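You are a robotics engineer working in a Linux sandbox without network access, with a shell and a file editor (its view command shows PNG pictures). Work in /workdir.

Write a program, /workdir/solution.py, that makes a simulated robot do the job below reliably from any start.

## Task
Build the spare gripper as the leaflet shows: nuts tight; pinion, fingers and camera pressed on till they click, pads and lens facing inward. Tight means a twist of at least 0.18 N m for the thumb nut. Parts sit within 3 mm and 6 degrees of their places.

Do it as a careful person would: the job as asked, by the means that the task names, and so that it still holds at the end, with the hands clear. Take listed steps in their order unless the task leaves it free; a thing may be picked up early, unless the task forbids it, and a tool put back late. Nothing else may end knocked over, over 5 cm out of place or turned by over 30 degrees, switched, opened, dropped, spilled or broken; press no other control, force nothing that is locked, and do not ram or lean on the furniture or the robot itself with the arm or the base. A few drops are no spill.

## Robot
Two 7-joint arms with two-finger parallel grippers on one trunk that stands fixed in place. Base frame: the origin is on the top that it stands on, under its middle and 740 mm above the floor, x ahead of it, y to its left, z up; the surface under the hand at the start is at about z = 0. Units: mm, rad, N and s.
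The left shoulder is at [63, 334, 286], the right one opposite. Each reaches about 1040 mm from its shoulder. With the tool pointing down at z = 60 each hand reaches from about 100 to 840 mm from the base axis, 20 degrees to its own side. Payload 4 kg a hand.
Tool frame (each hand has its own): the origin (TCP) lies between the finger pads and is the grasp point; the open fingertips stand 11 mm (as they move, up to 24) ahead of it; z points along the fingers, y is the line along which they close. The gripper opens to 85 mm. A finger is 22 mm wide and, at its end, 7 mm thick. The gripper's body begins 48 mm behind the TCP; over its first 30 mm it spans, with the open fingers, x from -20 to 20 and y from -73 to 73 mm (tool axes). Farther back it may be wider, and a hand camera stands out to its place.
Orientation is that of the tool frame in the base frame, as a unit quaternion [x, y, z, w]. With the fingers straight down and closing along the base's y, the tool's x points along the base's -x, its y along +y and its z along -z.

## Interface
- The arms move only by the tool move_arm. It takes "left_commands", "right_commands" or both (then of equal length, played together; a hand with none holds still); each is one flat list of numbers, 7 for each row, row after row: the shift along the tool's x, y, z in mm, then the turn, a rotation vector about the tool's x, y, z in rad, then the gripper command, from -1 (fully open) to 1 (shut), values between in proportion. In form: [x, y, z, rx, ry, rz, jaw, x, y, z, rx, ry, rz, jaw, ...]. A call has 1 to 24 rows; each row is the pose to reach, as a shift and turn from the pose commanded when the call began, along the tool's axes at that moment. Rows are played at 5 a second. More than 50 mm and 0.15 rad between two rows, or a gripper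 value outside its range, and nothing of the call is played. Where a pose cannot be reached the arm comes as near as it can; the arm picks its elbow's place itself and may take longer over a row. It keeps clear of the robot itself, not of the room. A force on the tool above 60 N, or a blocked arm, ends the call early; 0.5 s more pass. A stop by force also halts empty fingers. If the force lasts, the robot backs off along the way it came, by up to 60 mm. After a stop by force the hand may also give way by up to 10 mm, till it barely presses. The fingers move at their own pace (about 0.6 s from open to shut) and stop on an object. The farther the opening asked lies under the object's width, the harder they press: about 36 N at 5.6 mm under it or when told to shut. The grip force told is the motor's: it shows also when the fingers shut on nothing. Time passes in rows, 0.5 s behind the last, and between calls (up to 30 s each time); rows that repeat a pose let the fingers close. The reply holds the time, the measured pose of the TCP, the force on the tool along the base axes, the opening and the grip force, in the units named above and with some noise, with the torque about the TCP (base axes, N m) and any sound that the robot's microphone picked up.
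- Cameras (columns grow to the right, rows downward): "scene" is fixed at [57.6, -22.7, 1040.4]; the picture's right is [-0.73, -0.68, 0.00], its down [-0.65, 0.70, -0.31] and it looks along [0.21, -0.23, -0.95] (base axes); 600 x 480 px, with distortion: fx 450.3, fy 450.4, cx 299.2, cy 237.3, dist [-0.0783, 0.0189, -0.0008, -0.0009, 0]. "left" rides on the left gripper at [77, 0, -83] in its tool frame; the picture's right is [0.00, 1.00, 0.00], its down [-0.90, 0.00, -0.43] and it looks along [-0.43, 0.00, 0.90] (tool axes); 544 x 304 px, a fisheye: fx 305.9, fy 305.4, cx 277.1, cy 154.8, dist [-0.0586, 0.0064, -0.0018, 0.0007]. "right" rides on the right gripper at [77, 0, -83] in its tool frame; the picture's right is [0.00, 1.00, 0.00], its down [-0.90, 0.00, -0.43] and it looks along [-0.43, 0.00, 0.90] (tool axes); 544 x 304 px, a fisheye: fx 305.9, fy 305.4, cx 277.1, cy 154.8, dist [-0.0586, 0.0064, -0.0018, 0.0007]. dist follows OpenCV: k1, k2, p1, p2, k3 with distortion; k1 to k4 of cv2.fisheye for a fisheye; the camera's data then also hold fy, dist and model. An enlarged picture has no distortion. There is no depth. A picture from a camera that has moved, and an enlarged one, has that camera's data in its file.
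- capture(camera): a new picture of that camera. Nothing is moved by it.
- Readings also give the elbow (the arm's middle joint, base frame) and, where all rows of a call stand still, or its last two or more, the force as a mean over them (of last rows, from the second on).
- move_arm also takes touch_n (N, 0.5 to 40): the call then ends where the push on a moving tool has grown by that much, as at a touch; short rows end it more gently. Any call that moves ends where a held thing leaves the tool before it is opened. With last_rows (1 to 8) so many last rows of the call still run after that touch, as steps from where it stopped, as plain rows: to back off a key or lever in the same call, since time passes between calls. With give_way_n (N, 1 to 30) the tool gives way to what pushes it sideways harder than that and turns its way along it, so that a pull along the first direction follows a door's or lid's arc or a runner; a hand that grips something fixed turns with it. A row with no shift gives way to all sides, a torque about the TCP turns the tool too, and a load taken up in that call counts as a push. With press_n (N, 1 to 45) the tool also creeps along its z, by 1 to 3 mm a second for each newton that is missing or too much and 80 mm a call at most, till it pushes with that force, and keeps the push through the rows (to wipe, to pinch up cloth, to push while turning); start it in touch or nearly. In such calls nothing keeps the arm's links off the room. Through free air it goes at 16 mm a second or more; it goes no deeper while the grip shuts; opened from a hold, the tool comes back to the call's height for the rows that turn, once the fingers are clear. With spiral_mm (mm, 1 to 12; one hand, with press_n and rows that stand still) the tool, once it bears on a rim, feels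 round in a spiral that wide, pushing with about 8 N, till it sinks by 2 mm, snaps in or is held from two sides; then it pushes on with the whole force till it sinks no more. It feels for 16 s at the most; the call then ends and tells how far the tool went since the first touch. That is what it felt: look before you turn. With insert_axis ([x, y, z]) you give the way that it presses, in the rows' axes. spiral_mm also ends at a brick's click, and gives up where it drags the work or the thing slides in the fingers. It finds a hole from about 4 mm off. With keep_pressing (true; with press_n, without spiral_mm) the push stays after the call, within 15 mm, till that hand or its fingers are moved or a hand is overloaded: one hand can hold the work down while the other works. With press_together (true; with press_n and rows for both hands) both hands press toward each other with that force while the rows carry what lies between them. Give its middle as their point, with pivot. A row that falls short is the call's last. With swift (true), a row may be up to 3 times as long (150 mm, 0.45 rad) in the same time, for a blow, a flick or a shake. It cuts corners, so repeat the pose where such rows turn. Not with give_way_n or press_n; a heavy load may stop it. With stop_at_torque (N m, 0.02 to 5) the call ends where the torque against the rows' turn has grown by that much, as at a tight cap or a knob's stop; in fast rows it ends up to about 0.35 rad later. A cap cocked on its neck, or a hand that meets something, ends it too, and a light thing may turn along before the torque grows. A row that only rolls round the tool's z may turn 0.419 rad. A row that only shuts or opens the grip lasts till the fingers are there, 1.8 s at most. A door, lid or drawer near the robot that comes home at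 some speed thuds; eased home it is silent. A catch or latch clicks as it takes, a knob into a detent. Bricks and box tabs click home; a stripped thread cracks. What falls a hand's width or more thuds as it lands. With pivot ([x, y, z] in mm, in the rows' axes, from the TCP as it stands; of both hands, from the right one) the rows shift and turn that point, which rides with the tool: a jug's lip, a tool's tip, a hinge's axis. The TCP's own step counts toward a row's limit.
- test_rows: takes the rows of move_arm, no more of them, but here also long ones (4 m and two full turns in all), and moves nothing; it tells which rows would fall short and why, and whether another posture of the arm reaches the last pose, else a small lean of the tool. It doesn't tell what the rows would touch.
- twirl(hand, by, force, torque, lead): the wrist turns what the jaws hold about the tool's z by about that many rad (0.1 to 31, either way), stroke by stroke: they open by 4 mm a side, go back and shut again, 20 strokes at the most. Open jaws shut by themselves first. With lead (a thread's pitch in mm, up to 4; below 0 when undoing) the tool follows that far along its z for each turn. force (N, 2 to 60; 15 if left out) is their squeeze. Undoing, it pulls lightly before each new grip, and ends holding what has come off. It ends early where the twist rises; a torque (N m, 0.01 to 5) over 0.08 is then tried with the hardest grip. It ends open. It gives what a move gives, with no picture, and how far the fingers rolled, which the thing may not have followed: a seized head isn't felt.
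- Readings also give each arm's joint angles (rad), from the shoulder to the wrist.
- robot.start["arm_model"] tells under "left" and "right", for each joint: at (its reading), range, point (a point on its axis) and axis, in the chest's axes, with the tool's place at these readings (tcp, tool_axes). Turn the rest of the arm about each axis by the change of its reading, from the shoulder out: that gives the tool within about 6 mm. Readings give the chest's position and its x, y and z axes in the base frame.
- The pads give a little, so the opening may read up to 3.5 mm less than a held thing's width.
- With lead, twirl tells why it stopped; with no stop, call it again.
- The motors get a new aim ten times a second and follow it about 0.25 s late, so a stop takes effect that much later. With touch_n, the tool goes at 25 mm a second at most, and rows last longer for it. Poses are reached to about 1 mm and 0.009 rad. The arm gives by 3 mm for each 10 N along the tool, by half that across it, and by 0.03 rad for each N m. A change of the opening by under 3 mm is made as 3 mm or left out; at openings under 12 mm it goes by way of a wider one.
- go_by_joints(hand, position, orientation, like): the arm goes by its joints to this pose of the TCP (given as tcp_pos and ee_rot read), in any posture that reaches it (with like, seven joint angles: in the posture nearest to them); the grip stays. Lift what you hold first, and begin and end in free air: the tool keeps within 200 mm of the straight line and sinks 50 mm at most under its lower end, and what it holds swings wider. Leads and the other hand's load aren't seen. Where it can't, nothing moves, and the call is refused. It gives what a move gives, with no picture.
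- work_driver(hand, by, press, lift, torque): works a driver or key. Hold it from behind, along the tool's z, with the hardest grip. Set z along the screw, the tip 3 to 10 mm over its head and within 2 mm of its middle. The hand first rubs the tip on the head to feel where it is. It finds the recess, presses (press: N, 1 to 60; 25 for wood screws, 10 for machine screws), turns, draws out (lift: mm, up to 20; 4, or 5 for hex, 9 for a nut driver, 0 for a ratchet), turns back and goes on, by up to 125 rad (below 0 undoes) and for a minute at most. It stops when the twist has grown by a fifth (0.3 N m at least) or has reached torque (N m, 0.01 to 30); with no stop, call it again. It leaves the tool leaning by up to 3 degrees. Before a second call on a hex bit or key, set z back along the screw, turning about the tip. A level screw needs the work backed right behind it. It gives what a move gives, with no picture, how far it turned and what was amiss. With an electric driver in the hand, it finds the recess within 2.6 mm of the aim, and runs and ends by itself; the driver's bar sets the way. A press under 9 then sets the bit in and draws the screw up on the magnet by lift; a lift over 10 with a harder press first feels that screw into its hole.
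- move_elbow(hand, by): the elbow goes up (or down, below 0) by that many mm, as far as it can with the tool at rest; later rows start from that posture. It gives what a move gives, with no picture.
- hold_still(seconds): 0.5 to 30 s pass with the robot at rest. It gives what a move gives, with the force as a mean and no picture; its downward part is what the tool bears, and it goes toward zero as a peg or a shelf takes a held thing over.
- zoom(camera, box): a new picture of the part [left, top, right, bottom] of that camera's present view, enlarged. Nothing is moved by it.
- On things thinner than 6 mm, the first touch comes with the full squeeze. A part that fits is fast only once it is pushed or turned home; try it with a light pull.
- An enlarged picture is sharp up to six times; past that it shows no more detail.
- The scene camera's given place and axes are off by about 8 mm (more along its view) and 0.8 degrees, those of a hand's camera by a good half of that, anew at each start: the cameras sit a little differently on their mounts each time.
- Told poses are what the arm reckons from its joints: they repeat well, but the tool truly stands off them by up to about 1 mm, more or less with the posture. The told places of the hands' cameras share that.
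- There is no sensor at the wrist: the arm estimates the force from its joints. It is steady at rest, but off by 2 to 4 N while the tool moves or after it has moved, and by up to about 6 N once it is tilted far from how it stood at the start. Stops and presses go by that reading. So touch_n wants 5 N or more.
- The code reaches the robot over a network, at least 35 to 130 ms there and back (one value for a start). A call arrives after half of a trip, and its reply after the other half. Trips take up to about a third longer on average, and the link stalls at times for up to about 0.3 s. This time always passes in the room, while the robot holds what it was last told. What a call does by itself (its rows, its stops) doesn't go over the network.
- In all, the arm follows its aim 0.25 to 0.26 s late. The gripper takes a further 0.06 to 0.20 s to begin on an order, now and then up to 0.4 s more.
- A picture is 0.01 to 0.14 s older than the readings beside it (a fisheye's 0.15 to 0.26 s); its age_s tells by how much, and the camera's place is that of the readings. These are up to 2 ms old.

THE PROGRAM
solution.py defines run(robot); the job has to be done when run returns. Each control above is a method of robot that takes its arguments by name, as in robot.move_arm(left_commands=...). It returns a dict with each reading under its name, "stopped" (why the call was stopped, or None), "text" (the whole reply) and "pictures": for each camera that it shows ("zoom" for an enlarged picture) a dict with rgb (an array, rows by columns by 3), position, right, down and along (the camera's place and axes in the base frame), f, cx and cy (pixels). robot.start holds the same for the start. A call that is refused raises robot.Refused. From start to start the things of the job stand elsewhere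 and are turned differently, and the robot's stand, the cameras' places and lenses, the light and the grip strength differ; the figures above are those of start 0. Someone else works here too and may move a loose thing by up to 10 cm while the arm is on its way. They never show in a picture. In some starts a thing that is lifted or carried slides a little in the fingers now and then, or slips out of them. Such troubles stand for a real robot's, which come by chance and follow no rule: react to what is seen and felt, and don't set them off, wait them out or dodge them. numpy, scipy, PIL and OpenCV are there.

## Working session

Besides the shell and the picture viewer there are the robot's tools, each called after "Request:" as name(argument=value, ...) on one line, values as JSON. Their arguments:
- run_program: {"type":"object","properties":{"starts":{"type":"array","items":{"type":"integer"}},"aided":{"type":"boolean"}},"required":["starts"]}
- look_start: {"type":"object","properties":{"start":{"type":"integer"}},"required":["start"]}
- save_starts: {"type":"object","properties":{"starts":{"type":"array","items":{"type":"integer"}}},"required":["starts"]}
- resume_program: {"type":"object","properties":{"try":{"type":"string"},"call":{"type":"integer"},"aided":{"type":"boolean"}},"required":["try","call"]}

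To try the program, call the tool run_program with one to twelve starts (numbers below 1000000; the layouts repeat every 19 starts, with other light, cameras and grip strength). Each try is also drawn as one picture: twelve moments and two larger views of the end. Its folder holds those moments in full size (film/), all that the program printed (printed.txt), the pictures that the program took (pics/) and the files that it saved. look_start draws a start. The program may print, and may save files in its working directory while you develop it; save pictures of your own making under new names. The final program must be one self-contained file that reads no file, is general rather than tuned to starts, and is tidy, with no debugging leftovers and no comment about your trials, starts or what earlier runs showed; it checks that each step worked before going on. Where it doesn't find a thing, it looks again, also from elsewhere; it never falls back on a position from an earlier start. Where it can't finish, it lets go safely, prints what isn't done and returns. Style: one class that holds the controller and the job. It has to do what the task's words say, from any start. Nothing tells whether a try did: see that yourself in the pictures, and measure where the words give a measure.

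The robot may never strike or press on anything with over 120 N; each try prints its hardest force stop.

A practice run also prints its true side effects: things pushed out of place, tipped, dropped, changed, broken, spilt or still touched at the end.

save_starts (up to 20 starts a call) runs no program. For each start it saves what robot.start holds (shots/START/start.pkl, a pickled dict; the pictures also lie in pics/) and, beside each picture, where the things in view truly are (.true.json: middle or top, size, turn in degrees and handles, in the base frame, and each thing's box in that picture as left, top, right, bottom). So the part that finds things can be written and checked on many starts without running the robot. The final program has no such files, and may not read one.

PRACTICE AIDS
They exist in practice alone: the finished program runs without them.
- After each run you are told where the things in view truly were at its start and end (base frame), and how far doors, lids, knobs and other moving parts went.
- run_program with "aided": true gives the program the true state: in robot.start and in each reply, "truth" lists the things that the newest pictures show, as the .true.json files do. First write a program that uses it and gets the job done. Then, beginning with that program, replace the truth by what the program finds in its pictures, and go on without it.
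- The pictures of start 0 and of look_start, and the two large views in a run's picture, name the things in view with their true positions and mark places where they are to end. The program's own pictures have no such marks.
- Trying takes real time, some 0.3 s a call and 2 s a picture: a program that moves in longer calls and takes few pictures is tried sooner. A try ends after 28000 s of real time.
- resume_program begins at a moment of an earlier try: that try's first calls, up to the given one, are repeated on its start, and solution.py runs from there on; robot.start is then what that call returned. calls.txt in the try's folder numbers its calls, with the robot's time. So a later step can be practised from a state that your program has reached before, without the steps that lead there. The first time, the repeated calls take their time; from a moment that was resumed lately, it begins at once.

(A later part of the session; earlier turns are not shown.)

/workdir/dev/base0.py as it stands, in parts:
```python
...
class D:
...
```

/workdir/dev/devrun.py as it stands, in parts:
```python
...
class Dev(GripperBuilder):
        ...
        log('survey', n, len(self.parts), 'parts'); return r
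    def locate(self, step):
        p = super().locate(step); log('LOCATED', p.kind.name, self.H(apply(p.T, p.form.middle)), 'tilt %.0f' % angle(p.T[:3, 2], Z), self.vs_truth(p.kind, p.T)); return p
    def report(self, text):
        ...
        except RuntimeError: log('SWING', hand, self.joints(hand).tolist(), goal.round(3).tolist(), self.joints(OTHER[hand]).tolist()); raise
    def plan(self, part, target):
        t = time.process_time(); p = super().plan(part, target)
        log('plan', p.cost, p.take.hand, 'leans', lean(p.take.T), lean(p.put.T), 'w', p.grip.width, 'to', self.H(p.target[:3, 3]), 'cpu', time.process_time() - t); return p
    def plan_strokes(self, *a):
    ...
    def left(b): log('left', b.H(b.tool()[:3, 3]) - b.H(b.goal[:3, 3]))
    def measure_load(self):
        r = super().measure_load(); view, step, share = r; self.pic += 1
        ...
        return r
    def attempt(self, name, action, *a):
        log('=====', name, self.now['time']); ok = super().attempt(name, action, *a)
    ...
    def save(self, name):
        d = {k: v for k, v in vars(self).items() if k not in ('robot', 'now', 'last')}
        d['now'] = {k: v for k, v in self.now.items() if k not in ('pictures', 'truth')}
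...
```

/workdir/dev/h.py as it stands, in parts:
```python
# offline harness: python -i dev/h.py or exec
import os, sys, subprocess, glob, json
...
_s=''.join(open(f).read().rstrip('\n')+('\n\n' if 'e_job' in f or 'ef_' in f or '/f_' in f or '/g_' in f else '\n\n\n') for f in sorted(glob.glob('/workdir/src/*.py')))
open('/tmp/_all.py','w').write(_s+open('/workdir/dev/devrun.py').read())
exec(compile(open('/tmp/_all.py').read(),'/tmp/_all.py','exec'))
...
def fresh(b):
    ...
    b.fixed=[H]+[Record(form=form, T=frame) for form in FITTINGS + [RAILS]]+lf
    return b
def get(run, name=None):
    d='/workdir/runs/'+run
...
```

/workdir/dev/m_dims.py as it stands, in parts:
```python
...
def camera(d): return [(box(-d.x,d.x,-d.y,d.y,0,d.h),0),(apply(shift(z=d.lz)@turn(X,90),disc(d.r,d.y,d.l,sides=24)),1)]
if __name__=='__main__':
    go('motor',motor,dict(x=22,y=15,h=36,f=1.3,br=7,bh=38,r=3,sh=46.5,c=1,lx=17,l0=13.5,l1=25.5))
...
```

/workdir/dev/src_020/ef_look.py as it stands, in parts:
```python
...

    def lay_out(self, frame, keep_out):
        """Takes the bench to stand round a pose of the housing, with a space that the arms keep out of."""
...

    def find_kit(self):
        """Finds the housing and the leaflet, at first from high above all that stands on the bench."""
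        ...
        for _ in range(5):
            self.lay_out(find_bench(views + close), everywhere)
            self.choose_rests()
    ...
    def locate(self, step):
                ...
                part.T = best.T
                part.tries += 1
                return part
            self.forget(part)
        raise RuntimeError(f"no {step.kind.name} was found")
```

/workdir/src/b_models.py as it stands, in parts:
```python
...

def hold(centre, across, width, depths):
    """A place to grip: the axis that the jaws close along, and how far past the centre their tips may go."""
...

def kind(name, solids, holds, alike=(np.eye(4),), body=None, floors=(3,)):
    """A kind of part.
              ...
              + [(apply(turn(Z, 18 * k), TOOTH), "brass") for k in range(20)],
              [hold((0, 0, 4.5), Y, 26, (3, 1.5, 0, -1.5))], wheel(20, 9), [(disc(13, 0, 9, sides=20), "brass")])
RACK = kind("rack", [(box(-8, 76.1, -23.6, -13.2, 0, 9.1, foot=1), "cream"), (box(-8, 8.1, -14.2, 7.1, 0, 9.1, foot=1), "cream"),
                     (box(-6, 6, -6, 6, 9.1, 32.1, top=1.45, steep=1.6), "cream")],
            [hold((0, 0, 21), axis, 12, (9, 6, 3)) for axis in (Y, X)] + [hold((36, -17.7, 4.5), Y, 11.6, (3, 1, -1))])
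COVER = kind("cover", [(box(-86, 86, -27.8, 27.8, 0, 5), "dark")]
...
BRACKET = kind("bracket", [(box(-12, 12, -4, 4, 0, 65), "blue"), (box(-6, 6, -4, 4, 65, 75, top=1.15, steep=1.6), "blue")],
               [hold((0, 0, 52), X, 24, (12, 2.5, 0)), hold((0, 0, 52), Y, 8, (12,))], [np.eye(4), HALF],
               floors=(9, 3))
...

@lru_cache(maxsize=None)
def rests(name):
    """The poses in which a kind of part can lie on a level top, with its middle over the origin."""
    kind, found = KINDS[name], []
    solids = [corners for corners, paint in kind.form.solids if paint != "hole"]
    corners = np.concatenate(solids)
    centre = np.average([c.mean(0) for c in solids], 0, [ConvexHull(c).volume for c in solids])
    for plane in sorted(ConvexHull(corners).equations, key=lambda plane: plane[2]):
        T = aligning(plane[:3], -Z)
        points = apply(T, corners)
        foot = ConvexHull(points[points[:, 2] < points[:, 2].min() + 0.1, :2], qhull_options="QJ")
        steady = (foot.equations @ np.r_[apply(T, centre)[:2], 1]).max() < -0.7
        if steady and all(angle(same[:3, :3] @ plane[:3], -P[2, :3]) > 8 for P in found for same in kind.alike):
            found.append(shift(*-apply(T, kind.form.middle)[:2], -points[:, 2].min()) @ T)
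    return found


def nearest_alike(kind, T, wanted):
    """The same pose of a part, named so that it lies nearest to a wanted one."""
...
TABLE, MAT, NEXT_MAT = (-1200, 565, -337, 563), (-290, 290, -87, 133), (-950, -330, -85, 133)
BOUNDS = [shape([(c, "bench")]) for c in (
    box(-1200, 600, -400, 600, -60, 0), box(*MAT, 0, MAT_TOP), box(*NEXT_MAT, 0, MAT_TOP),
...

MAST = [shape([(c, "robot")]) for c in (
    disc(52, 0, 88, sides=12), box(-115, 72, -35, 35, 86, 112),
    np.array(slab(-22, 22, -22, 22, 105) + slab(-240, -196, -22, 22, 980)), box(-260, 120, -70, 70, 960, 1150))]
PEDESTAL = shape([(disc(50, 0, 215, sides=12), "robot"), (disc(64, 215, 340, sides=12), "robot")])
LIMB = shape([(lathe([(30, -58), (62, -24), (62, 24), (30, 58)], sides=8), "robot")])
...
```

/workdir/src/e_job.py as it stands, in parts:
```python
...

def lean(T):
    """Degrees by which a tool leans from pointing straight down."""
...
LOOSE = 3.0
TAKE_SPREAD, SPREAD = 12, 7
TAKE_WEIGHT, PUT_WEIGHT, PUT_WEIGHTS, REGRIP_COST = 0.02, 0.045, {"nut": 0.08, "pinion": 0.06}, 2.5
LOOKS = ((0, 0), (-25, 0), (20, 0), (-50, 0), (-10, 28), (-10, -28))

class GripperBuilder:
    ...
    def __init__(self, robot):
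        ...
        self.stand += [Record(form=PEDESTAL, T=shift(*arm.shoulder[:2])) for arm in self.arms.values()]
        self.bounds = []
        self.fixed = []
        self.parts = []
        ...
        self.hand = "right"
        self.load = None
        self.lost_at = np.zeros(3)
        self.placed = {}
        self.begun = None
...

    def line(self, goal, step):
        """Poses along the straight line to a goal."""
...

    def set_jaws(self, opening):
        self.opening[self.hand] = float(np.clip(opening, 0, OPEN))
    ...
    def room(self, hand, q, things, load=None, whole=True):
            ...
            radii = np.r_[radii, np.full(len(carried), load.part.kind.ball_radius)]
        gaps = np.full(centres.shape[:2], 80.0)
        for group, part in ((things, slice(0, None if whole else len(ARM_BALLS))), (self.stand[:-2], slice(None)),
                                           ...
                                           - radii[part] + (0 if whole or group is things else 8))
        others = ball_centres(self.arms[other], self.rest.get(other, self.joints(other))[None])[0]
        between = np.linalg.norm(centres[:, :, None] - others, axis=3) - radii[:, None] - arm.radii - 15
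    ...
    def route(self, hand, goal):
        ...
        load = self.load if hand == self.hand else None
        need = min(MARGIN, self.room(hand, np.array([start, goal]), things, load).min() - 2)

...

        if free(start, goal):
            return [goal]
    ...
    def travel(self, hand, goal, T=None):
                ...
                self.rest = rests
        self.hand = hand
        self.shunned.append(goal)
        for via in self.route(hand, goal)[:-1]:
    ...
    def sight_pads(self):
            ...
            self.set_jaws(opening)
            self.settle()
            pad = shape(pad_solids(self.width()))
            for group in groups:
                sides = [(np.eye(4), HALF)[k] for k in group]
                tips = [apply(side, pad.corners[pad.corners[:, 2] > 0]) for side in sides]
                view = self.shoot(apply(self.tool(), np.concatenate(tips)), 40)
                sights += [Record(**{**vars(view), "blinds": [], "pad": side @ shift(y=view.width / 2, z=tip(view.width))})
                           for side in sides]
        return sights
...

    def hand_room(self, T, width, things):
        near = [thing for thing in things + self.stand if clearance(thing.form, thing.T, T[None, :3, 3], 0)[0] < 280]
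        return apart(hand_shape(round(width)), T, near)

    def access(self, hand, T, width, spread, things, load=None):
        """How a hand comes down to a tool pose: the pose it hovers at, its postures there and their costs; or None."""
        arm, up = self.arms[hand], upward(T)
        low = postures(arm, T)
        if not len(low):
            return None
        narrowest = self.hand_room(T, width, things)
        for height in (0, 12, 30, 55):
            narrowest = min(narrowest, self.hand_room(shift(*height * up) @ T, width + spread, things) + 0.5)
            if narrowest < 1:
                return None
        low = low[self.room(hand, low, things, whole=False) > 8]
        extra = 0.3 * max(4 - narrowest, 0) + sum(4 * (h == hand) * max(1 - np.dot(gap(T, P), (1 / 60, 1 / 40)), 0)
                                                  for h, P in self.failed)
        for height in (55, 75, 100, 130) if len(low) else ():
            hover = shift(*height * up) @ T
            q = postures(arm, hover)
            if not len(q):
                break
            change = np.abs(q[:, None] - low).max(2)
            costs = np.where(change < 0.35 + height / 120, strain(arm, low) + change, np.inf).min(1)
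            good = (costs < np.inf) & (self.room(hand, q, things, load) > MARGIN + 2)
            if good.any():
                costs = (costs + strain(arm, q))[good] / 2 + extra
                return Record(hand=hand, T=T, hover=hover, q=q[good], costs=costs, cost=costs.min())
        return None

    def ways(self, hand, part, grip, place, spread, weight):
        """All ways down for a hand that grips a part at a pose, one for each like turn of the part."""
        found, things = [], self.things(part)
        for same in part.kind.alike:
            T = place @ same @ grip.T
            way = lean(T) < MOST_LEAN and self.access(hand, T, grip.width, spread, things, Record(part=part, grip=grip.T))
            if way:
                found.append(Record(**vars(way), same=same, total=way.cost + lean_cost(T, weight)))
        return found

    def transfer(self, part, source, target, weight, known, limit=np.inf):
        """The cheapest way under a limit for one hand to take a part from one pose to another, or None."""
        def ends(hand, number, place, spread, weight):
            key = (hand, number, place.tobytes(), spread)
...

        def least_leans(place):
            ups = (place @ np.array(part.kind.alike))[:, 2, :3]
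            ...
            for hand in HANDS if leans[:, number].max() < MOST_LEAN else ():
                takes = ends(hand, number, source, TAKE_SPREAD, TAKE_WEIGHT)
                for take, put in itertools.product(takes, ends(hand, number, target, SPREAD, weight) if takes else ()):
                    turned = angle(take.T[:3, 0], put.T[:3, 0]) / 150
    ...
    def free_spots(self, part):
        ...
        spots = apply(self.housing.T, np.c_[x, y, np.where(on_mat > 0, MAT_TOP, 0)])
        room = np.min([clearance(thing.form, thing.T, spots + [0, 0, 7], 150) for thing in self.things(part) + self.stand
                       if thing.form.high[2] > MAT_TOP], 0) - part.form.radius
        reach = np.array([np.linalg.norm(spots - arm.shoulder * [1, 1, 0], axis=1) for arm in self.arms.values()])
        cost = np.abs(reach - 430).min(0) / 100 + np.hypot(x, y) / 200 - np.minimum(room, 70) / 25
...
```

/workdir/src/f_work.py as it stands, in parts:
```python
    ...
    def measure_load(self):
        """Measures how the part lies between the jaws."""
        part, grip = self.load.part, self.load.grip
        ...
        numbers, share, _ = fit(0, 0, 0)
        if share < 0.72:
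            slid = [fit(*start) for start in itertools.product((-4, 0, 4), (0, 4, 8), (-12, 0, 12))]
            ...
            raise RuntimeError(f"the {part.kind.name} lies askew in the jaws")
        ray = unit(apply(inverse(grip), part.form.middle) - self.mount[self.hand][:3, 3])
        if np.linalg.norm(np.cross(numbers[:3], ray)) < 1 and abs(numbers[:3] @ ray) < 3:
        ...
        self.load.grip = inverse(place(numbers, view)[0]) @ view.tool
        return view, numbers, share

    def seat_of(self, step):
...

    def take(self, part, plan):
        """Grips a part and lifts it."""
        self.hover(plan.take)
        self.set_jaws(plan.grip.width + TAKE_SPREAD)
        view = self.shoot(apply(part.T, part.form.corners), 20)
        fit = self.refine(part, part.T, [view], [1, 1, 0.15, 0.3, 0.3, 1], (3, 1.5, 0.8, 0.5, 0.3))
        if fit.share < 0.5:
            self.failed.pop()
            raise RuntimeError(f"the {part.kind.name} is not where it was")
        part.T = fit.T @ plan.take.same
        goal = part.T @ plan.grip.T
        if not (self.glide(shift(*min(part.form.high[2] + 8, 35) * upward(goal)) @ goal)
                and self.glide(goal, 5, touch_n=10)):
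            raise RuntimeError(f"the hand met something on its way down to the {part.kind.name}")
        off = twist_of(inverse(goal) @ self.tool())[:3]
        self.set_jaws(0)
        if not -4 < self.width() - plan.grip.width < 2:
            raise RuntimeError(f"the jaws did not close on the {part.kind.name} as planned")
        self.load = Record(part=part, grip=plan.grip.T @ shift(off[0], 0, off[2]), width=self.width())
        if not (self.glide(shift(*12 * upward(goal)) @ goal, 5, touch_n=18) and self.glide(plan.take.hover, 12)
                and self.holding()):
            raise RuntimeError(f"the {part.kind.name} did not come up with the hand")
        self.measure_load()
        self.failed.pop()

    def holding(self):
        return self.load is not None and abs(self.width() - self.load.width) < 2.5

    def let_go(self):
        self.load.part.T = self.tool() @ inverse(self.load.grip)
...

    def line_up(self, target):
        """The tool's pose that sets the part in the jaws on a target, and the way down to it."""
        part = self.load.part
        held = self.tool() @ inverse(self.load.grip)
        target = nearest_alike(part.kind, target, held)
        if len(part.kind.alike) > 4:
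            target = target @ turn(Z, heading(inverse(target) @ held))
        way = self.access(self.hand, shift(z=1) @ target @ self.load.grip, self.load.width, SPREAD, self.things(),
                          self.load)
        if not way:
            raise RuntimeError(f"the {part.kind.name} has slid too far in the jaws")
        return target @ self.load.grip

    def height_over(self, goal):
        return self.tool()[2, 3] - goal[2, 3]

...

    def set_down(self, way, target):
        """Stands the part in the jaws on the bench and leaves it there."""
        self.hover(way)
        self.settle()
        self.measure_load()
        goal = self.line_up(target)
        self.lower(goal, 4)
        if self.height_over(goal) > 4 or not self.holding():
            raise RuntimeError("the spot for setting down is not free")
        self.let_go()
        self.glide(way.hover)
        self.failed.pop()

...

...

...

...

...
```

View /workdir/start0/pics/000_scene.png

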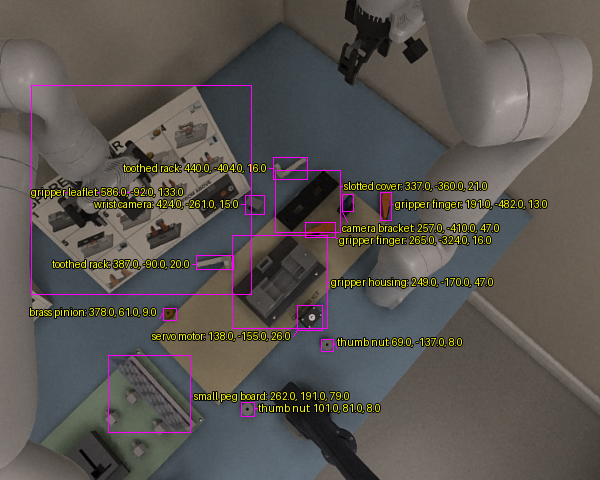

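```bash
cd /workdir && cp -r src dev/src_022 && cat > /tmp/p1.py <<'EOF'
exec(open('/workdir/dev/ed.py').read())
# ---- models
cut('src/b_models.py', 'MAST = [', 'PEDESTAL =', '''MAST = [shape([(c, "robot") for c in solids]) for solids in (
    [disc(52, 0, 48), box(-34, 34, -34, 34, 47, 89), box(-82, 73, -27, 27, 88, 108), disc(35, 88, 120, x=-82)],
    [np.r_[lathe([(20, 100)], sides=8), lathe([(20, 980)], x=-218, sides=8)]], [box(-260, 120, -70, 70, 960, 1150)])]
''')
cut('src/b_models.py', 'BOUNDS = [', 'RAILS =', '''FLOORS = [shape([(c, "bench")]) for c in (box(*TABLE, -60, 0), box(*MAT, 0, MAT_TOP), box(*NEXT_MAT, 0, MAT_TOP))]
WALLS = [shape([(c, "wall")]) for c in (box(-1200, 760, 550, 750, 0, 1500), box(560, 760, -900, 750, 0, 1500))]
''')
cut('src/b_models.py', 'def hold(', 'def kind(', '''def hold(centre, across, width, depths, skews=(0,)):
    """A place to grip: the axis that the jaws close along, and how far their tips may lie past and beside a centre."""
    ahead = -Z if across[2] == 0 else X
    return Record(T=pose(centre, np.c_[np.cross(across, ahead), across, ahead]), width=width,
                  offsets=[(rank, skew, depth) for rank, depth in enumerate(depths) for skew in skews])


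''')
sub('src/b_models.py', 'hold((0, 0, 4.5), Y, 26, (3, 1.5, 0, -1.5))', 'hold((0, 0, 4.5), Y, 26, (3.5, 2.3, 1.1, 0, -1.2), (0, -5, 5))')
sub('src/b_models.py', 'Y, 11.6, (3, 1, -1))', 'Y, 11.6, (3.3, 2, 0.5, -1), (0, -7, 7))')
sub('src/b_models.py', 'hold((0, 0, 52), X, 24, (12, 2.5, 0))', 'hold((0, 0, 52), X, 24, (12, 2.8, 1.5, 0), (0, -4, 4, -7, 7))')
# ---- grips
cut('src/e_job.py', '@lru_cache(maxsize=None)\ndef grips', 'def lean(T)', '''@lru_cache(maxsize=None)
def grips(name):
    """The ways to hold a kind of part: the tool's pose in the part's frame, the width, and a cost."""
    kind, found = KINDS[name], {}
    for order, place in enumerate(kind.holds):
        for (rank, skew, depth), pitch, side in itertools.product(place.offsets, np.arange(-180, 180, 7.5), (0, 180)):
            T = place.T @ turn(Y, pitch) @ shift(skew, 0, depth - tip(place.width)) @ turn(Z, side)
            x, y, z = apply(inverse(T), kind.form.beads).T
            bite = np.minimum(tip(place.width) - z, 13 - np.abs(x))[np.abs(np.abs(y) - place.width / 2) < 1].max()
            key = min(map(tuple, (np.array(kind.alike) @ T).round(1).reshape(-1, 16)))
            if bite > 4 and key not in found:
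                cost = 0.3 * order + 0.25 * rank + abs(skew) / 25 + 0.1 * max(9 - bite, 0) ** 2
                clear = apart(hand_shape(place.width + 4), T, [Record(form=kind.form, T=np.eye(4))]) > 0.5
                found[key] = clear and Record(T=T, width=place.width, cost=cost)
    return [grip for grip in found.values() if grip]


''')
sub('src/e_job.py', 'TAKE_SPREAD, SPREAD = 12, 7\n', 'TAKE_SPREAD, SPREAD = 12, 7\nLIFT = 20.0\n')
sub('src/e_job.py', '        self.bounds = []\n', '        self.floors = []\n        self.bounds = []\n')
cut('src/e_job.py', '    def line(self', '    def set_jaws', '''    def line(self, goals, step):
        """Poses along straight lines to a goal, or through several."""
        poses = [self.aim[self.hand]]
        for goal in np.reshape(goals, (-1, 4, 4)):
            start = poses[-1]
            whole = twist_of(inverse(start) @ goal)
            count = int(max(np.linalg.norm(whole[:3]) / step, np.linalg.norm(whole[3:]) / 0.12)) + 1
            poses += [start @ twist(whole * k / count) for k in range(1, count + 1)]
        return poses[1:]

    def glide(self, goals, step=25.0, **options):
        """Moves the tool straight to a pose, or through several; tells whether it came there."""
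        poses = self.line(goals, step)
        return all(self.play(poses[k:k + 24], **options) for k in range(0, len(poses), 24))

''')
cut('src/e_job.py', '        gaps = np.full(centres.shape[:2], 80.0)', '        others = ball_centres', '''        gaps, end = np.full(centres.shape[:2], 80.0), None if whole else len(ARM_BALLS)
        for group, part in ((things + self.stand[:-2], slice(0, end)), (self.stand[-2:], slice(3, end))):
            for thing in group:
                room = clearance(thing.form, thing.T, centres[:, part], 110) - radii[part]
                gaps[:, part] = np.minimum(gaps[:, part], room)
''')
cut('src/e_job.py', '        need = min(MARGIN, self.room', '        if free(start, goal)', '''        ends = np.array([start, goal])
        at_ends = self.room(hand, ends, things, load) - 2

        def free(a, b):
            q = np.linspace(a, b, 3 + int(np.abs(b - a) @ [18, 18, 14, 14, 9, 9, 3]))
            need = np.minimum((at_ends + 45 * np.abs(q[:, None] - ends)[..., :6].max(2)).min(1), MARGIN)
            return all((self.room(hand, q[k::4], things, load) > need[k::4]).all() for k in range(min(4, len(q))))

''')
cut('src/e_job.py', '    def hand_room(', '    def transfer(', '''    def hand_room(self, T, width, things):
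        """The narrowest gap round the hand at a pose; the robot keeps some way off itself."""
        hand = hand_shape(round(width))
        return min(apart(hand, T, things), apart(hand, T, self.stand, 11) - 5)

    def access(self, hand, T, width, spread, things, load=None, slants=(0,)):
        """How a hand comes to a tool pose, from above or else aslant; None if it can't.

        The way leads from a pose to hover at, with the arm's postures there and their costs, over two nearer ones.
        """
        arm, up = self.arms[hand], upward(T)
        low = postures(arm, T) if apart(hand_shape(round(width)), T, self.floors, 1) > 0.3 else []
        if not len(low) or self.hand_room(T, width + spread, things) < 0.5:
            return None
        low, over = low[self.room(hand, low, things, whole=False) > 8], shift(*LIFT * up) @ T
        least = min(self.hand_room(T, width, things), self.hand_room(T, width + spread, things) + 0.5,
                    self.hand_room(over, width + spread, things) + 0.5)
        shunned = sum(4 * (h == hand) * max(1 - np.dot(gap(T, P), (1 / 60, 1 / 40)), 0) for h, P in self.failed)
        for slant in slants:
            out, narrowest, before, costs = apply(turn(T[:3, 1], slant), up), least, low, strain(arm, low)
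            for distance in (35, 55, 80, 110, 145, 185, 225) if not slant or out @ T[:3, 2] < -0.6 else ():
                hover = shift(*distance * out) @ over
                narrowest = min(narrowest, self.hand_room(hover, width + spread, things) + 0.5)
                q = postures(arm, hover)
                if narrowest < 1 or not len(q) or not len(before):
                    break
                if load and apart(load.part.form, hover @ inverse(load.grip), self.stand + things * bool(slant)) < 2:
                    break
                change = np.abs(q[:, None] - before).max(2)
                costs = np.where(change < 0.7, costs + change, np.inf).min(1)
                good = (costs < np.inf) & (self.room(hand, q, things, load) > MARGIN + 2)
                if good.any():
                    costs = (costs + strain(arm, q))[good] / 2 + 0.3 * max(4 - narrowest, 0) + shunned + abs(slant) / 60
                    return Record(hand=hand, T=T, over=over, near=shift(*35 * out) @ over, hover=hover, q=q[good],
                                  costs=costs, cost=costs.min())
                going = (costs < np.inf) & (self.room(hand, q, things, whole=False) > 8)
                before, costs = q[going], costs[going]
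        return None

    def ways(self, hand, part, grip, place, taking, weight):
        """All ways for a hand that takes or puts a part at a pose, one for each like turn of the part."""
        found, things, load = [], self.things(part), Record(part=part, grip=grip.T)
        spread, slants = (TAKE_SPREAD, (0, 35, -35)) if taking else (SPREAD, (0,))
        for same in part.kind.alike:
            T = place @ same @ grip.T
            way = lean(T) < MOST_LEAN and self.access(hand, T, grip.width, spread, things, load, slants)
            if way:
                found.append(Record(**vars(way), same=same, total=way.cost + lean_cost(T, weight)))
        return found

''')
cut('src/e_job.py', '        def ends(hand, number', '        def least_leans', '''        def ends(hand, number, place, taking, weight):
            key = (hand, number, place.tobytes(), taking)
            if key not in known:
                known[key] = self.ways(hand, part, choices[number], place, taking, weight)
            return known[key]

''')
sub('src/e_job.py', 'ends(hand, number, source, TAKE_SPREAD, TAKE_WEIGHT)', 'ends(hand, number, source, True, TAKE_WEIGHT)')
sub('src/e_job.py', 'ends(hand, number, target, SPREAD, weight)', 'ends(hand, number, target, False, weight)')
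sub('src/e_job.py', '''        room = np.min([clearance(thing.form, thing.T, spots + [0, 0, 7], 150) for thing in self.things(part) + self.stand
                       if thing.form.high[2] > MAT_TOP], 0) - part.form.radius
''', '''        room = np.min([clearance(thing.form, thing.T, spots + 7 * Z, 150) - part.form.radius
                       for thing in self.things(part) + self.stand], 0)
''')
cut('src/ef_look.py', '    def lay_out(', '    def find_kit(', '''    def lay_out(self, frame, keep_out, doubt=0.0):
        """Takes the bench to stand round a pose of the housing, with a space that the arms keep out of."""
        self.housing, self.site = Record(form=HOUSING, T=frame), frame
        self.floors = [Record(form=form, T=frame) for form in FLOORS]
        self.bounds = [Record(form=form, T=frame @ shift(-doubt, -doubt)) for form in WALLS]
        self.bounds.append(Record(form=shape([(keep_out, "unknown")]), T=frame))
        self.fixed = [self.housing] + [Record(form=form, T=frame) for form in FITTINGS + [RAILS]]

''')
sub('src/ef_look.py', 'self.lay_out(find_bench(views + close), everywhere)', 'self.lay_out(find_bench(views + close), everywhere, 45)')
EOF
python /tmp/p1.py; python - <<'EOF'
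import glob,re
by={}
for f in sorted(glob.glob('/workdir/runs/*/getting_ready.pkl')):
    s=int(re.search(r'start(\d+)',f).group(1)); by.setdefault(s%19,[]).append(f.split('/')[-2])
for k in range(19): print(k, by.get(k))
EOF
```

```text
0 ['019_start0', '020_start0']
1 ['020_start1']
2 ['020_start2']
3 ['019_start3', '022_start3']
4 ['020_start4']
5 ['022_start5']
6 ['022_start6']
7 ['022_start7']
8 ['022_start8']
9 ['022_start9']
10 ['022_start10']
11 ['019_start11', '022_start11']
12 ['022_start12']
13 ['022_start13']
14 None
15 None
16 ['019_start16']
17 None
18 None
```

```bash
cd /workdir && cat > /tmp/p2.py <<'EOF'
exec(open('/workdir/dev/ed.py').read())
sub('src/e_job.py', '        self.load = None\n', '        self.load = None\n        self.way = None\n')
sub('src/e_job.py', '        self.hand = hand\n        self.shunned.append(goal)', '        self.hand, self.way = hand, None\n        self.shunned.append(goal)')
cut('src/e_job.py', '    def plan(self', None, '''    def places(self, part, spots, rest):
        """Poses in which a part may rest on these spots, lined up with the housing."""
        period = part.kind.period if abs(rest[2, 2]) > 0.99 else 360
        return [shift(*spot) @ turn(Z, heading(self.site) + yaw) @ rest for spot in spots for yaw in np.arange(0, period, 45)]

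    def plan(self, part, target):
        """How to take a part next: straight to its target, or to a free spot where it can be gripped better."""
        known, weight, spots = {}, PUT_WEIGHTS.get(part.kind.name, PUT_WEIGHT), self.free_spots(part)
        best = self.transfer(part, part.T, target, weight, known)
        limit, spare = best.cost - REGRIP_COST - 3 * part.regrips if best else np.inf, None
        for rest in sorted(rests(part.kind.name), key=lambda T: -T[2, 2]):
            for between in self.places(part, spots, rest):
                first = self.transfer(part, part.T, between, TAKE_WEIGHT, known, limit - 1)
                second = first and self.transfer(part, between, target, weight, known, limit - first.cost)
                if second:
                    best, limit = first, first.cost + second.cost - 0.3
                elif rest[2, 2] > part.T[2, 2] + 0.2 or part.regrips < 2:
                    spare = spare or first
            if best:
                return best
        if not spare:
            raise RuntimeError(f"no way to grip the {part.kind.name}")
        return spare

    def hover(self, way):
        """Goes to where a way down begins, and makes sure that the arm can follow it."""
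        self.failed.append((way.hand, way.T))
        q = way.q[(way.costs + self.effort(way.hand, way.q) - strain(self.arms[way.hand], way.q)).argmin()]
        self.travel(way.hand, q, way.hover)
        self.way = way
        if not self.reachable(self.line([way.over, way.T], 25)):
            raise RuntimeError("the arm cannot follow the way down")

    def reachable(self, poses):
        return not any("fall short" in key for key in self.call("test_rows", **self.rows(poses)))
''')
F='src/f_work.py'
sub(F, '"""Measures how the part lies between the jaws."""', '"""Measures how the part lies between the jaws; tells whether it was made out there."""')
cut(F, '        if share < 0.72:', '        ray = unit', '''        for enough, pitches in ((0.72, (0, -12, 12)), (0.6, (-24, 24, -36, 36, -50, 50, -65, 65, -80, 80))):
            if share < enough:
                slid = [fit(*start) for start in itertools.product((-4, 0, 4), (0, 4, 8), pitches)]
                numbers, share, _ = max(slid + [(numbers, share + 0.03, None)], key=lambda result: result[1])
        if share < 0.5:
            return False
''')
sub(F, '        return view, numbers, share\n', '        return True\n')
cut(F, '    def take(self', '    def holding', '''    def take(self, part, plan):
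        """Grips a part and lifts it."""
        way, name = plan.take, part.kind.name
        self.hover(way)
        self.set_jaws(plan.grip.width + TAKE_SPREAD)
        self.glide([way.near] * 2)
        view = self.shoot(apply(part.T, part.form.corners), 20)
        fit = self.refine(part, part.T, [view], [1, 1, 0.15, 0.3, 0.3, 1], (3, 1.5, 0.8, 0.5, 0.3))
        if fit.share < 0.5:
            self.failed.pop()
            self.forget(part)
            raise RuntimeError(f"the {name} is not where it was")
        part.T = fit.T @ way.same
        goal = part.T @ plan.grip.T
        near, over = goal @ inverse(way.T) @ np.array([way.near, way.over])
        if not (self.glide(near) and self.glide([over, goal], 5, touch_n=10)):
            raise RuntimeError(f"the hand met something on its way down to the {name}")
        off = twist_of(inverse(goal) @ self.tool())[:3]
        self.set_jaws(0)
        if not -4 < self.width() - plan.grip.width < 2:
            raise RuntimeError(f"the jaws did not close on the {name} as planned")
        self.load = Record(part=part, grip=plan.grip.T @ shift(off[0], 0, off[2]), width=self.width())
        if not (self.glide(over, 5, touch_n=18) and self.glide(way.hover, 12) and self.holding()):
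            raise RuntimeError(f"the {name} did not come up with the hand")
        if not self.measure_load():
            raise RuntimeError(f"the {name} lies askew in the jaws")
        self.failed.pop()

''')
cut(F, '    def line_up(', '    def height_over', '''    def line_up(self, target):
        """The tool's pose that sets the part in the jaws on a target; None if it has slid too far for that."""
        self.settle()
        if not self.measure_load():
            return None
        part = self.load.part
        held = self.tool() @ inverse(self.load.grip)
        target = nearest_alike(part.kind, target, held)
        if len(part.kind.alike) > 4:
            target = target @ turn(Z, heading(inverse(target) @ held))
        goal = target @ self.load.grip
        room = min(self.hand_room(goal, self.load.width + spread, self.things() + self.floors) for spread in (0, SPREAD))
        return goal if room > -1 and gap(goal, self.tool())[1] < 30 and self.reachable(self.line(goal, 25)) else None

''')
cut(F, '    def set_down(', '    def insert(', '''    def set_down(self, way, target):
        """Lowers the part in the jaws till it touches the bench, and leaves it there."""
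        self.hover(way)
        goal = self.line_up(target)
        goal, entry = (way.T, 25) if goal is None else (goal, 4)
        self.lower(goal, entry)
        if self.height_over(goal) > entry or not self.holding():
            raise RuntimeError("the spot for setting down is not free")
        self.let_go()
        self.glide([shift(*LIFT * upward(goal)) @ self.aim[self.hand], way.hover])
        self.failed.pop()

''')
cut(F, '''            self.settle()
            self.measure_load()
            self.sight_housing([self.shoot()])''', '            self.lower(goal, step.entry)', '''            self.settle()
            self.sight_housing([self.shoot()])
            if step.on:
                self.sight_base(step)
            goal = self.line_up(shift(z=step.thread) @ self.seat_of(step))
            if goal is None:
                raise RuntimeError(f"the {step.kind.name} has slid too far in the jaws")
''')
sub(F, '''        """The tool's pose that sets the part in the jaws on a target; None if it has slid too far for that."""
        self.settle()
''', '''        """The tool's pose that sets the part in the jaws on a target; None if it has slid too far for that."""
''')
sub(F, '''        self.hover(way)
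        goal = self.line_up(target)''', '''        self.hover(way)
        self.settle()
        goal = self.line_up(target)''')
sub(F, '''                self.let_go()
                self.glide(shift(z=-step.thread) @ way.hover if step.thread else way.hover)
''', '''                self.let_go()
                self.glide([shift(*LIFT * upward(goal)) @ self.aim[self.hand], way.hover])
''')
sub(F, '''        top, things, found = apply(part.T, step.button or part.kind.top), self.things(), []
''', '''        part.T = nearest_alike(part.kind, part.T, self.seat_of(step))
        top, things, found = apply(part.T, step.button or part.kind.top), self.things(), []
''')
cut(F, '    def fit_part(', '    def do(', '''    def fit_part(self, step):
        """Takes a part of the step's kind to its seat."""
        for _ in range(5):
            part = self.locate(step.kind)
            part.tries += 1
            plan = self.plan(part, shift(z=step.thread) @ self.seat_of(step))
            self.take(part, plan)
            if gap(plan.target, self.seat_of(step))[0] < 15:
                self.clicked = False
                self.insert(step, plan.put)
                return part
            part.regrips += 1
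            self.set_down(plan.put, plan.target)
            part.tries -= 1.01
        raise RuntimeError(f"the {step.kind.name} cannot be gripped the right way")

''')
cut(F, '    def back_off(', '    def get_ready(', '''    def back_off(self):
        """After a mishap: lifts the hand clear, and sets down what it still holds."""
        self.settle()
        self.aim[self.hand] = self.tool()
        if self.load and not self.holding():
            self.forget(self.load.part)
            self.load, self.lost_at = None, self.tool()[:3, 3] * [1, 1, 0]
        if not self.load:
            self.set_jaws(max(self.width() + SPREAD, 25))
        if self.way and self.height_over(self.way.hover) < -10:
            self.glide([shift(*LIFT * upward(self.tool())) @ self.tool(), self.way.hover], 10)
        for _ in range(4):
            if self.room(self.hand, self.joints()[None], [LOW_THINGS] + self.fixed, self.load)[0] < MARGIN:
                self.glide(shift(*25 * upward(self.tool())) @ self.aim[self.hand], 10)
        if self.load:
            self.put_aside()

    def put_aside(self):
        """Sets the part in the jaws down on a free spot: so that it rests, or else as it hangs from the hand."""
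        part, grip = self.load.part, Record(T=self.load.grip, width=self.load.width)
        hanging, spots = OVER @ inverse(grip.T), self.free_spots(part)
        hanging = shift(z=max(-apply(hanging, part.form.corners)[:, 2].min(), tip(grip.width) + 1)) @ hanging
        for rest in [shift(z=drop) @ rest for rest in rests(part.kind.name) for drop in (0, 2)] + [hanging]:
            found = [(way.total + self.effort(self.hand, way.q).min(), way, T) for T in self.places(part, spots, rest)
                     for way in self.ways(self.hand, part, grip, T, False, TAKE_WEIGHT)]
            if found:
                return self.set_down(*min(found, key=lambda choice: choice[0])[1:])
        raise RuntimeError(f"no place to set the {part.kind.name} down")

''')
sub(F, '[LOW_THINGS] + self.fixed, self.load', 'self.things(), self.load')
cut('src/ef_look.py', '    def locate(', '            views, points = [], apply', '''    def locate(self, kind):
        """A loose part of a kind, measured from two sides, or from more where its pose is in doubt."""
        for _ in range(4):
            self.survey([kind], self.lost_at)
            if not self.loose(kind):
                self.parts = list(self.placed.values())
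                break
            part = min(self.loose(kind), key=lambda part: part.tries)
''')
sub('src/ef_look.py', '                part.tries += 1\n', '')
sub('src/ef_look.py', 'f"no {step.kind.name} was found"', 'f"no {kind.name} was found"')
D='dev/devrun.py'
sub(D, "def locate(self, step):\n        p = super().locate(step)", "def locate(self, kind):\n        p = super().locate(kind)")
cut(D, '    def measure_load(self):', '    def attempt(', '''    def shoot(self, *a):
        self.last_view = super().shoot(*a); return self.last_view
    def measure_load(self):
        g = self.load.grip; ok = super().measure_load(); view = self.last_view; self.pic += 1; part = self.load.part
        T = view.tool @ inverse(self.load.grip); c = shift(z=tip(view.width) - 8)
        log('load', self.pic, ok, 'share', fit_pose(part.kind.look, T, [view], [.02] * 6, (.2,)).share, tw(inverse(c) @ inverse(self.load.grip) @ g @ c))
        draw(view, [(part.kind.look, T)], 'f%03d_load_%s' % (self.pic, part.kind.name))
        return ok
''')
sub(D, "('robot', 'now', 'last')", "('robot', 'now', 'last', 'last_view')")
sub(D, "'w', p.grip.width, 'to'", "'w', p.grip.width, 'gc', p.grip.cost, 'hov %.0f' % gap(p.take.T, p.take.hover)[0], 'to'")
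sub('dev/h.py', "    return b\ndef get", "    b.floors=[Record(form=form, T=frame) for form in FLOORS]; b.way=getattr(b,'way',None)\n    b.bounds=[Record(form=form, T=frame) for form in WALLS]+[t for t in b.bounds if t.form.high[2]==270]\n    return b\ndef get")
EOF
python /tmp/p2.py; cat > dev/t_plan.py <<'EOF'
exec(open('/workdir/dev/h.py').read())
import re
by={}
for f in sorted(glob.glob('/workdir/runs/*/getting_ready.pkl')):
    s=int(re.search(r'start(\d+)',f).group(1)); by[s%19]=f.split('/')[-2]
def sim(k, only=None):
    b=get(by[k],'getting_ready'); b.failed=[]; b.shunned=[]; out=[]; tot=time.process_time()
    for st in STEPS:
        loose=b.loose(st.kind)
        if not loose: out.append(st.name+': MISSING'); 
        part=loose[0] if loose else Record(kind=st.kind, form=st.kind.form)
        if loose and (not only or st.kind.name in only):
            txt='%s t%.0f:'%(st.name.replace('first ','1').replace('second ','2')[:5], angle(part.T[:3,2],Z))
            for n in range(5):
                t=time.process_time()
                try: p=b.plan(part, shift(z=st.thread)@b.seat_of(st))
                except RuntimeError as e: txt+=' NONE(%.0fs)'%(time.process_time()-t); break
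                h=gap(p.take.T,p.take.hover)[0]; dt=time.process_time()-t
                txt+=' %.0f/%.0f'%(lean(p.take.T),lean(p.put.T))+(' g%.1f'%p.grip.cost if p.grip.cost>.9 else '')+(' h%.0f'%h if h>101 else '')+(' slant' if angle(p.take.hover[:3,3]-p.take.over[:3,3],upward(p.take.T))>5 else '')+(' (%.0fs)'%dt if dt>4 else '')
                if gap(p.target,b.seat_of(st))[0]<15: break
                part.T=p.target; part.regrips+=1; txt+=' ->t%.0f'%angle(part.T[:3,2],Z)
            out.append(txt)
        part.T=b.seat_of(st); b.placed[st.name]=part
        if not loose: b.parts.append(part)
    print(k,'%.0fs'%(time.process_time()-tot),' | '.join(out),flush=True)
if __name__=='__main__':
    only=[a for a in sys.argv[1:] if not a.isdigit()]
    for k in [int(a) for a in sys.argv[1:] if a.isdigit()] or sorted(by): sim(k,only)
EOF
cd /workdir; python - <<'EOF'
exec(open('/workdir/dev/h.py').read())
for n in KINDS:
    t=time.time(); g=grips(n); print(n,len(g),'%.1fs'%(time.time()-t), np.percentile([x.cost for x in g],[0,25,50,75,100]).round(2))
EOF
```

```text
motor 384 0.2s [0.   0.29 0.43 0.64 1.15]
pinion 333 0.2s [0.   0.42 1.12 2.05 3.52]
rack 1040 0.5s [0.   0.8  1.13 1.63 4.11]
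cover 68 0.1s [0.   0.19 0.5  0.82 2.52]
nut 198 0.1s [0.   0.06 0.37 0.87 2.88]
finger 722 0.2s [0.   0.3  0.6  0.85 1.1 ]
bracket 998 0.3s [0.   0.28 0.66 1.03 3.38]
camera 384 0.1s [0.   0.19 0.28 0.36 0.55]
```

```bash
cd /workdir && export OMP_NUM_THREADS=1 OPENBLAS_NUM_THREADS=1; (timeout 560 python dev/t_plan.py 0 1 2 3 4 5 6 7 > /tmp/o1.txt 2>&1 &  timeout 560 python dev/t_plan.py 8 11 12 13 16 10 9 > /tmp/o2.txt 2>&1; wait); cat /tmp/o1.txt /tmp/o2.txt
```

```text
0 92s motor t169: 39/53 (38s) ->t90 60/30 | pinio t19: 14/8 | 1rack t5: 5/0 | 2rack t0: 8/8 | cover t1: 7/8 | 1nut t0: 0/0 | 2nut t0: 0/0 | 1fing t86: 11/5 (18s) ->t93 55/38 | 2fing t93: 3/3 (24s) ->t93 55/37 | brack t0: 7/8 | camer t1: 1/0
1 7s motor t0: 0/0 | pinio t1: 1/0 | 1rack t5: 5/0 | 2rack t0: 0/0 | cover t0: 0/0 | 1nut t0: 0/0 | 2nut t3: 5/7 h165 | 1fing t92: 32/60 | 2fing t93: 41/53 ->t0 0/0 | brack t0: 0/0 | camer t1: 1/0
2 12s motor t1: 6/8 slant (8s) ->t0 0/0 h205 | pinio t1: 1/0 | 1rack t0: 0/0 | 2rack t0: 0/0 | cover t0: 0/0 | 1nut t0: 0/0 | 2nut t0: 0/0 h130 | 1fing t93: 56/38 | 2fing t92: 32/60 ->t0 0/0 | brack t0: 0/0 | camer t0: 0/0
3 89s motor t0: 15/15 | pinio t15: 12/15 (15s) | 1rack t5: 25/23 | 2rack t0: 15/15 | cover t1: 22/22 | 1nut t1: 30/30 (15s) | 2nut t0: 15/15 (6s) | 1fing t92: 32/60 (9s) ->t0 23/22 | 2fing t92: 2/3 (20s) ->t93 33/60 (11s) ->t0 8/7 | brack t0: 7/8 | camer t0: 8/8
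4 34s motor t90: 45/45 (6s) ->t0 0/0 | pinio t0: 0/0 g1.7 | 1rack t17: 17/0 | 2rack t0: 0/0 | cover t1: 1/0 | 1nut t3: 5/7 slant | 2nut t0: 0/0 | 1fing t93: 33/60 | 2fing t92: 2/3 (22s) ->t93 55/38 | brack t0: 0/0 | camer t0: 0/0
5 41s motor t0: 23/23 h165 (9s) | pinio t1: 38/37 slant (5s) | 1rack t0: 15/15 | 2rack t14: NONE(6s) | cover t1: 14/15 | 1nut t0: 15/15 | 2nut t0: 15/15 (7s) | 1fing t92: 47/45 (5s) | 2fing t93: 41/53 h202 slant (5s) ->t0 0/0 | brack t0: 0/0 | camer t0: 0/0
6 12s motor t8: 8/0 | pinio t2: 2/0 g1.9 | 1rack t0: 15/15 slant | 2rack t0: 0/0 | cover t0: 0/0 | 1nut t0: 0/0 | 2nut t0: 0/0 | 1fing t93: 55/38 | 2fing t97: 44/53 ->t0 0/0 | brack t0: 0/0 | camer t1: 1/0
7 77s motor: MISSING | pinio t2: 21/22 (17s) | 1rack t0: 22/22 (43s) | 2rack t0: 15/15 | cover t1: NONE(0s) | 1nut t0: 8/7 | 2nut t0: 15/15 h245 | 1fing t92: 55/37 (4s) | 2fing t93: 33/60 ->t0 8/7 | brack t0: 8/7 | camer t90: NONE(1s)
8 36s motor t0: 0/0 | pinio t27: 9/30 (5s) | 1rack t0: 0/0 | 2rack t2: 2/0 | cover t1: 1/0 | 1nut t0: 0/0 | 2nut t40: 6/37 | 1fing t93: 41/53 ->t0 0/0 | 2fing t92: 10/10 (24s) ->t93 48/45 | brack t0: 0/0 | camer t1: 1/0
11 35s motor t10: 17/8 slant (6s) ->t0 8/7 | pinio t1: 7/7 | 1rack t16: 1/15 | 2rack t0: 15/15 g1.0 (17s) ->t0 0/0 | cover t0: 0/0 | 1nut t1: 22/22 | 2nut t0: 30/30 | 1fing t93: 55/38 | 2fing t97: 37/60 ->t0 0/0 | brack t0: 0/0 | camer t12: 12/0
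12 13s motor t0: 0/0 | pinio t17: 12/8 g2.8 h130 (6s) | 1rack t0: 0/0 h245 | 2rack t1: 1/0 h130 | cover t1: 1/0 | 1nut t0: 0/0 | 2nut t2: 2/0 | 1fing t92: 55/38 | 2fing t92: 47/45 ->t0 0/0 | brack t0: 0/0 | camer t0: 0/0
13 45s motor t152: 2/60 g1.1 (34s) ->t90 45/45 ->t0 0/0 | pinio t0: 8/7 g1.4 h130 | 1rack t0: 0/0 | 2rack t0: 0/0 | cover t2: 2/0 | 1nut t0: 0/0 | 2nut t0: 15/15 slant | 1fing t92: 47/45 | 2fing t92: 32/60 ->t0 0/0 | brack t0: 0/0 | camer t0: 0/0
16 15s motor t0: 0/0 | pinio t1: 1/0 | 1rack t0: 0/0 | 2rack t1: 1/0 | cover t0: 0/0 | 1nut t0: 8/7 | 2nut t0: 0/0 | 1fing t92: 32/60 ->t0 0/0 | 2fing t99: 39/60 (6s) ->t0 0/0 | brack t0: 0/0 | camer t1: 22/22
10 47s motor t1: 1/0 | pinio t1: 23/22 g1.8 h165 (9s) | 1rack t7: 7/0 | 2rack t0: 0/0 | cover t2: 2/0 | 1nut t1: 15/15 slant | 2nut t1: 1/0 | 1fing t92: 9/10 (31s) ->t93 55/38 | 2fing t94: 56/38 slant ->t0 0/0 | brack t0: 0/0 | camer t1: 1/0
9 76s motor t0: 0/0 | pinio t14: 33/53 g3.0 h127 slant (62s) ->t90 60/30 g0.9 | 1rack t13: 13/0 | 2rack t0: 0/0 | cover t1: 1/0 | 1nut t0: 7/8 h165 | 2nut t0: 0/0 | 1fing t92: 54/38 | 2fing t94: 49/45 (4s) ->t0 0/0 | brack t0: 0/0 | camer t1: 1/0
```

```bash
cd /workdir && cat >> dev/h.py <<'EOF'
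def topmap(b, centre=(0,0), half=480, px=480, extra=()):
    sc=px/2/half; im=np.full((px,px,3),255,'uint8'); Hi=inverse(b.site)
    def P(p): q=apply(Hi,p); return np.c_[(q[:,0]-centre[0])*sc+px/2,(centre[1]-q[:,1])*sc+px/2].astype(np.int32)
    for grp,col in ((b.floors,(200,200,200)),(b.bounds,(150,150,150)),(b.fixed,(0,0,0)),(b.stand[:2]+b.stand[3:],(255,0,0)),(b.parts,(0,0,255)),(extra,(0,160,0))):
        for t in grp:
            for c,_ in t.form.solids: cv2.polylines(im,[cv2.convexHull(P(apply(t.T,c)))],True,col,1)
            if hasattr(t,'kind'): cv2.putText(im,t.kind.name[:3],tuple(int(v) for v in P(t.T[None,:3,3])[0]),0,.35,(0,90,200),1)
    return im
EOF
python - <<'EOF'
exec(open('/workdir/dev/h.py').read())
ims=[topmap(get('022_start%d'%s,'getting_ready'),(-150,0),300) for s in (5,9)]
mont(ims,2)
for s in (5,9):
    b=get('022_start%d'%s,'getting_ready')
    print(s,[(p.kind.name,apply(inverse(b.site)@p.T,p.form.middle).round().tolist(),round(angle(p.T[:3,2],Z))) for p in b.parts])
EOF
```

```text
5 [('finger', [198.0, -192.0, 8.0], 92), ('cover', [200.0, 80.0, 22.0], 1), ('nut', [33.0, -164.0, 8.0], 0), ('pinion', [-57.0, -128.0, 6.0], 1), ('finger', [-166.0, -16.0, 16.0], 93), ('rack', [-288.0, 194.0, 17.0], 0), ('nut', [-147.0, 191.0, 8.0], 0), ('rack', [-1.0, 174.0, 21.0], 14), ('camera', [120.0, 188.0, 14.0], 0), ('bracket', [240.0, 18.0, 45.0], 0), ('cover', [-368.0, 563.0, 21.0], 13), ('rack', [1.0, 172.0, 18.0], 17), ('motor', [-311.0, 39.0, 30.0], 0)]
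9 [('nut', [-177.0, 10.0, 14.0], 0), ('nut', [-42.0, -135.0, 9.0], 0), ('cover', [192.0, 98.0, 18.0], 1), ('camera', [352.0, 88.0, 16.0], 1), ('finger', [236.0, 230.0, 12.0], 92), ('bracket', [240.0, 20.0, 48.0], 0), ('finger', [-12.0, 187.0, 16.0], 94), ('motor', [-178.0, 234.0, 25.0], 0), ('rack', [-255.0, 169.0, 21.0], 13), ('pinion', [-301.0, -42.0, 12.0], 14), ('rack', [91.0, 246.0, 22.0], 0)]
```

View /tmp/m.png

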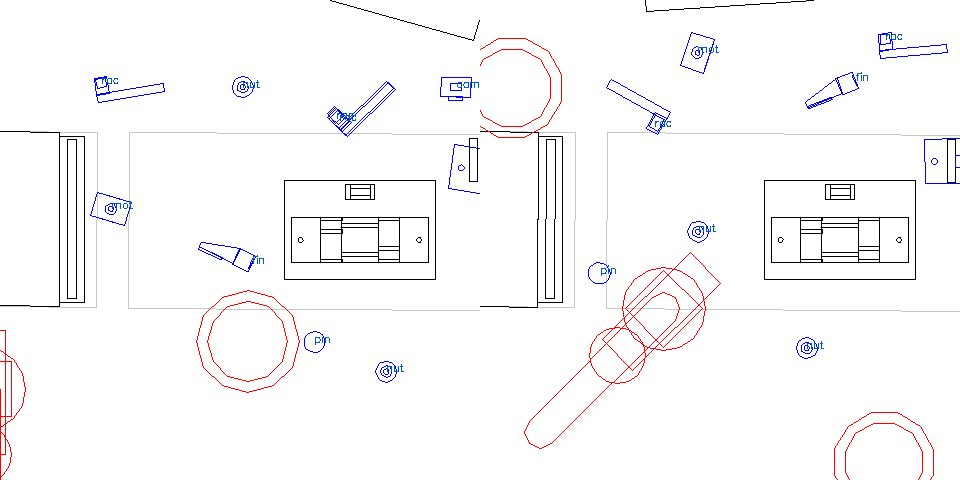

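```bash
cd /workdir && python - <<'EOF'
import glob,re,numpy as np
good={}
for f in sorted(glob.glob('runs/022_*/log.txt')+glob.glob('runs/020_*/log.txt')):
    for l in open(f):
        if l.startswith('====') and 'getting' not in l: break
        m=re.match(r"ident (\d+) (\[.*?\]) (\[.*?\]) (\w+) ([\d.]+)/(-?\d+)(.*?)(TRUE \[(.*?)\].*)? cpu",l)
        if not m: continue
        sh=float(m[5]); d=np.linalg.norm([float(x) for x in m[9].split()]) if m[9] else 999
        if sh>0.70 and d>12: print(f.split('/')[1],m[1],m[2],m[4],m[5],m[6],m[7][:40],'%.0f'%d)
        elif sh>0.70: good.setdefault(m[4],[]).append((sh,int(m[6])))
for k,v in good.items(): v=np.array(v); print(k,len(v),np.percentile(v[:,0],[0,10,50]),np.percentile(v[:,1],[0,10,50]))
EOF
```

```text
022_start13 7 [113. 117.  15.] motor 0.72 28  motor 0.84/24 cover 0.46/-3  340
022_start5 21 [-288.  536.   15.] cover 0.98 53  cover 0.89/47 rack -0.61/-0  745
022_start7 4 [ 20. 139.  15.] camera 0.84 59  camera 0.84/59 motor 0.42/-35  363
022_start7 26 [380.  20.  15.] cover 0.75 70  cover 0.75/36 cover -0.61/-0  97
022_start7 29 [189. 198.  15.] cover 0.83 78  cover 0.58/10 nut 0.38/-11  21
022_start7 41 [ 29. 106.  15.] camera 0.78 45  camera 0.79/43 cover 0.54/10  349
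nut 28 [0.72 0.88 0.94] [18. 39. 58.]
pinion 14 [0.77  0.796 0.86 ] [41.  69.8 98. ]
rack 29 [0.72  0.764 0.83 ] [ 24.   84.8 129. ]
cover 14 [0.86 0.86 0.91] [ 91.  108.5 260.5]
finger 28 [0.77  0.847 0.89 ] [ 66.  106.1 145. ]
camera 14 [0.78 0.81 0.83] [63.  67.3 80.5]
bracket 14 [0.91 0.93 0.95] [61.  66.9 75. ]
motor 12 [0.82  0.841 0.875] [ 79.   81.5 165. ]
```

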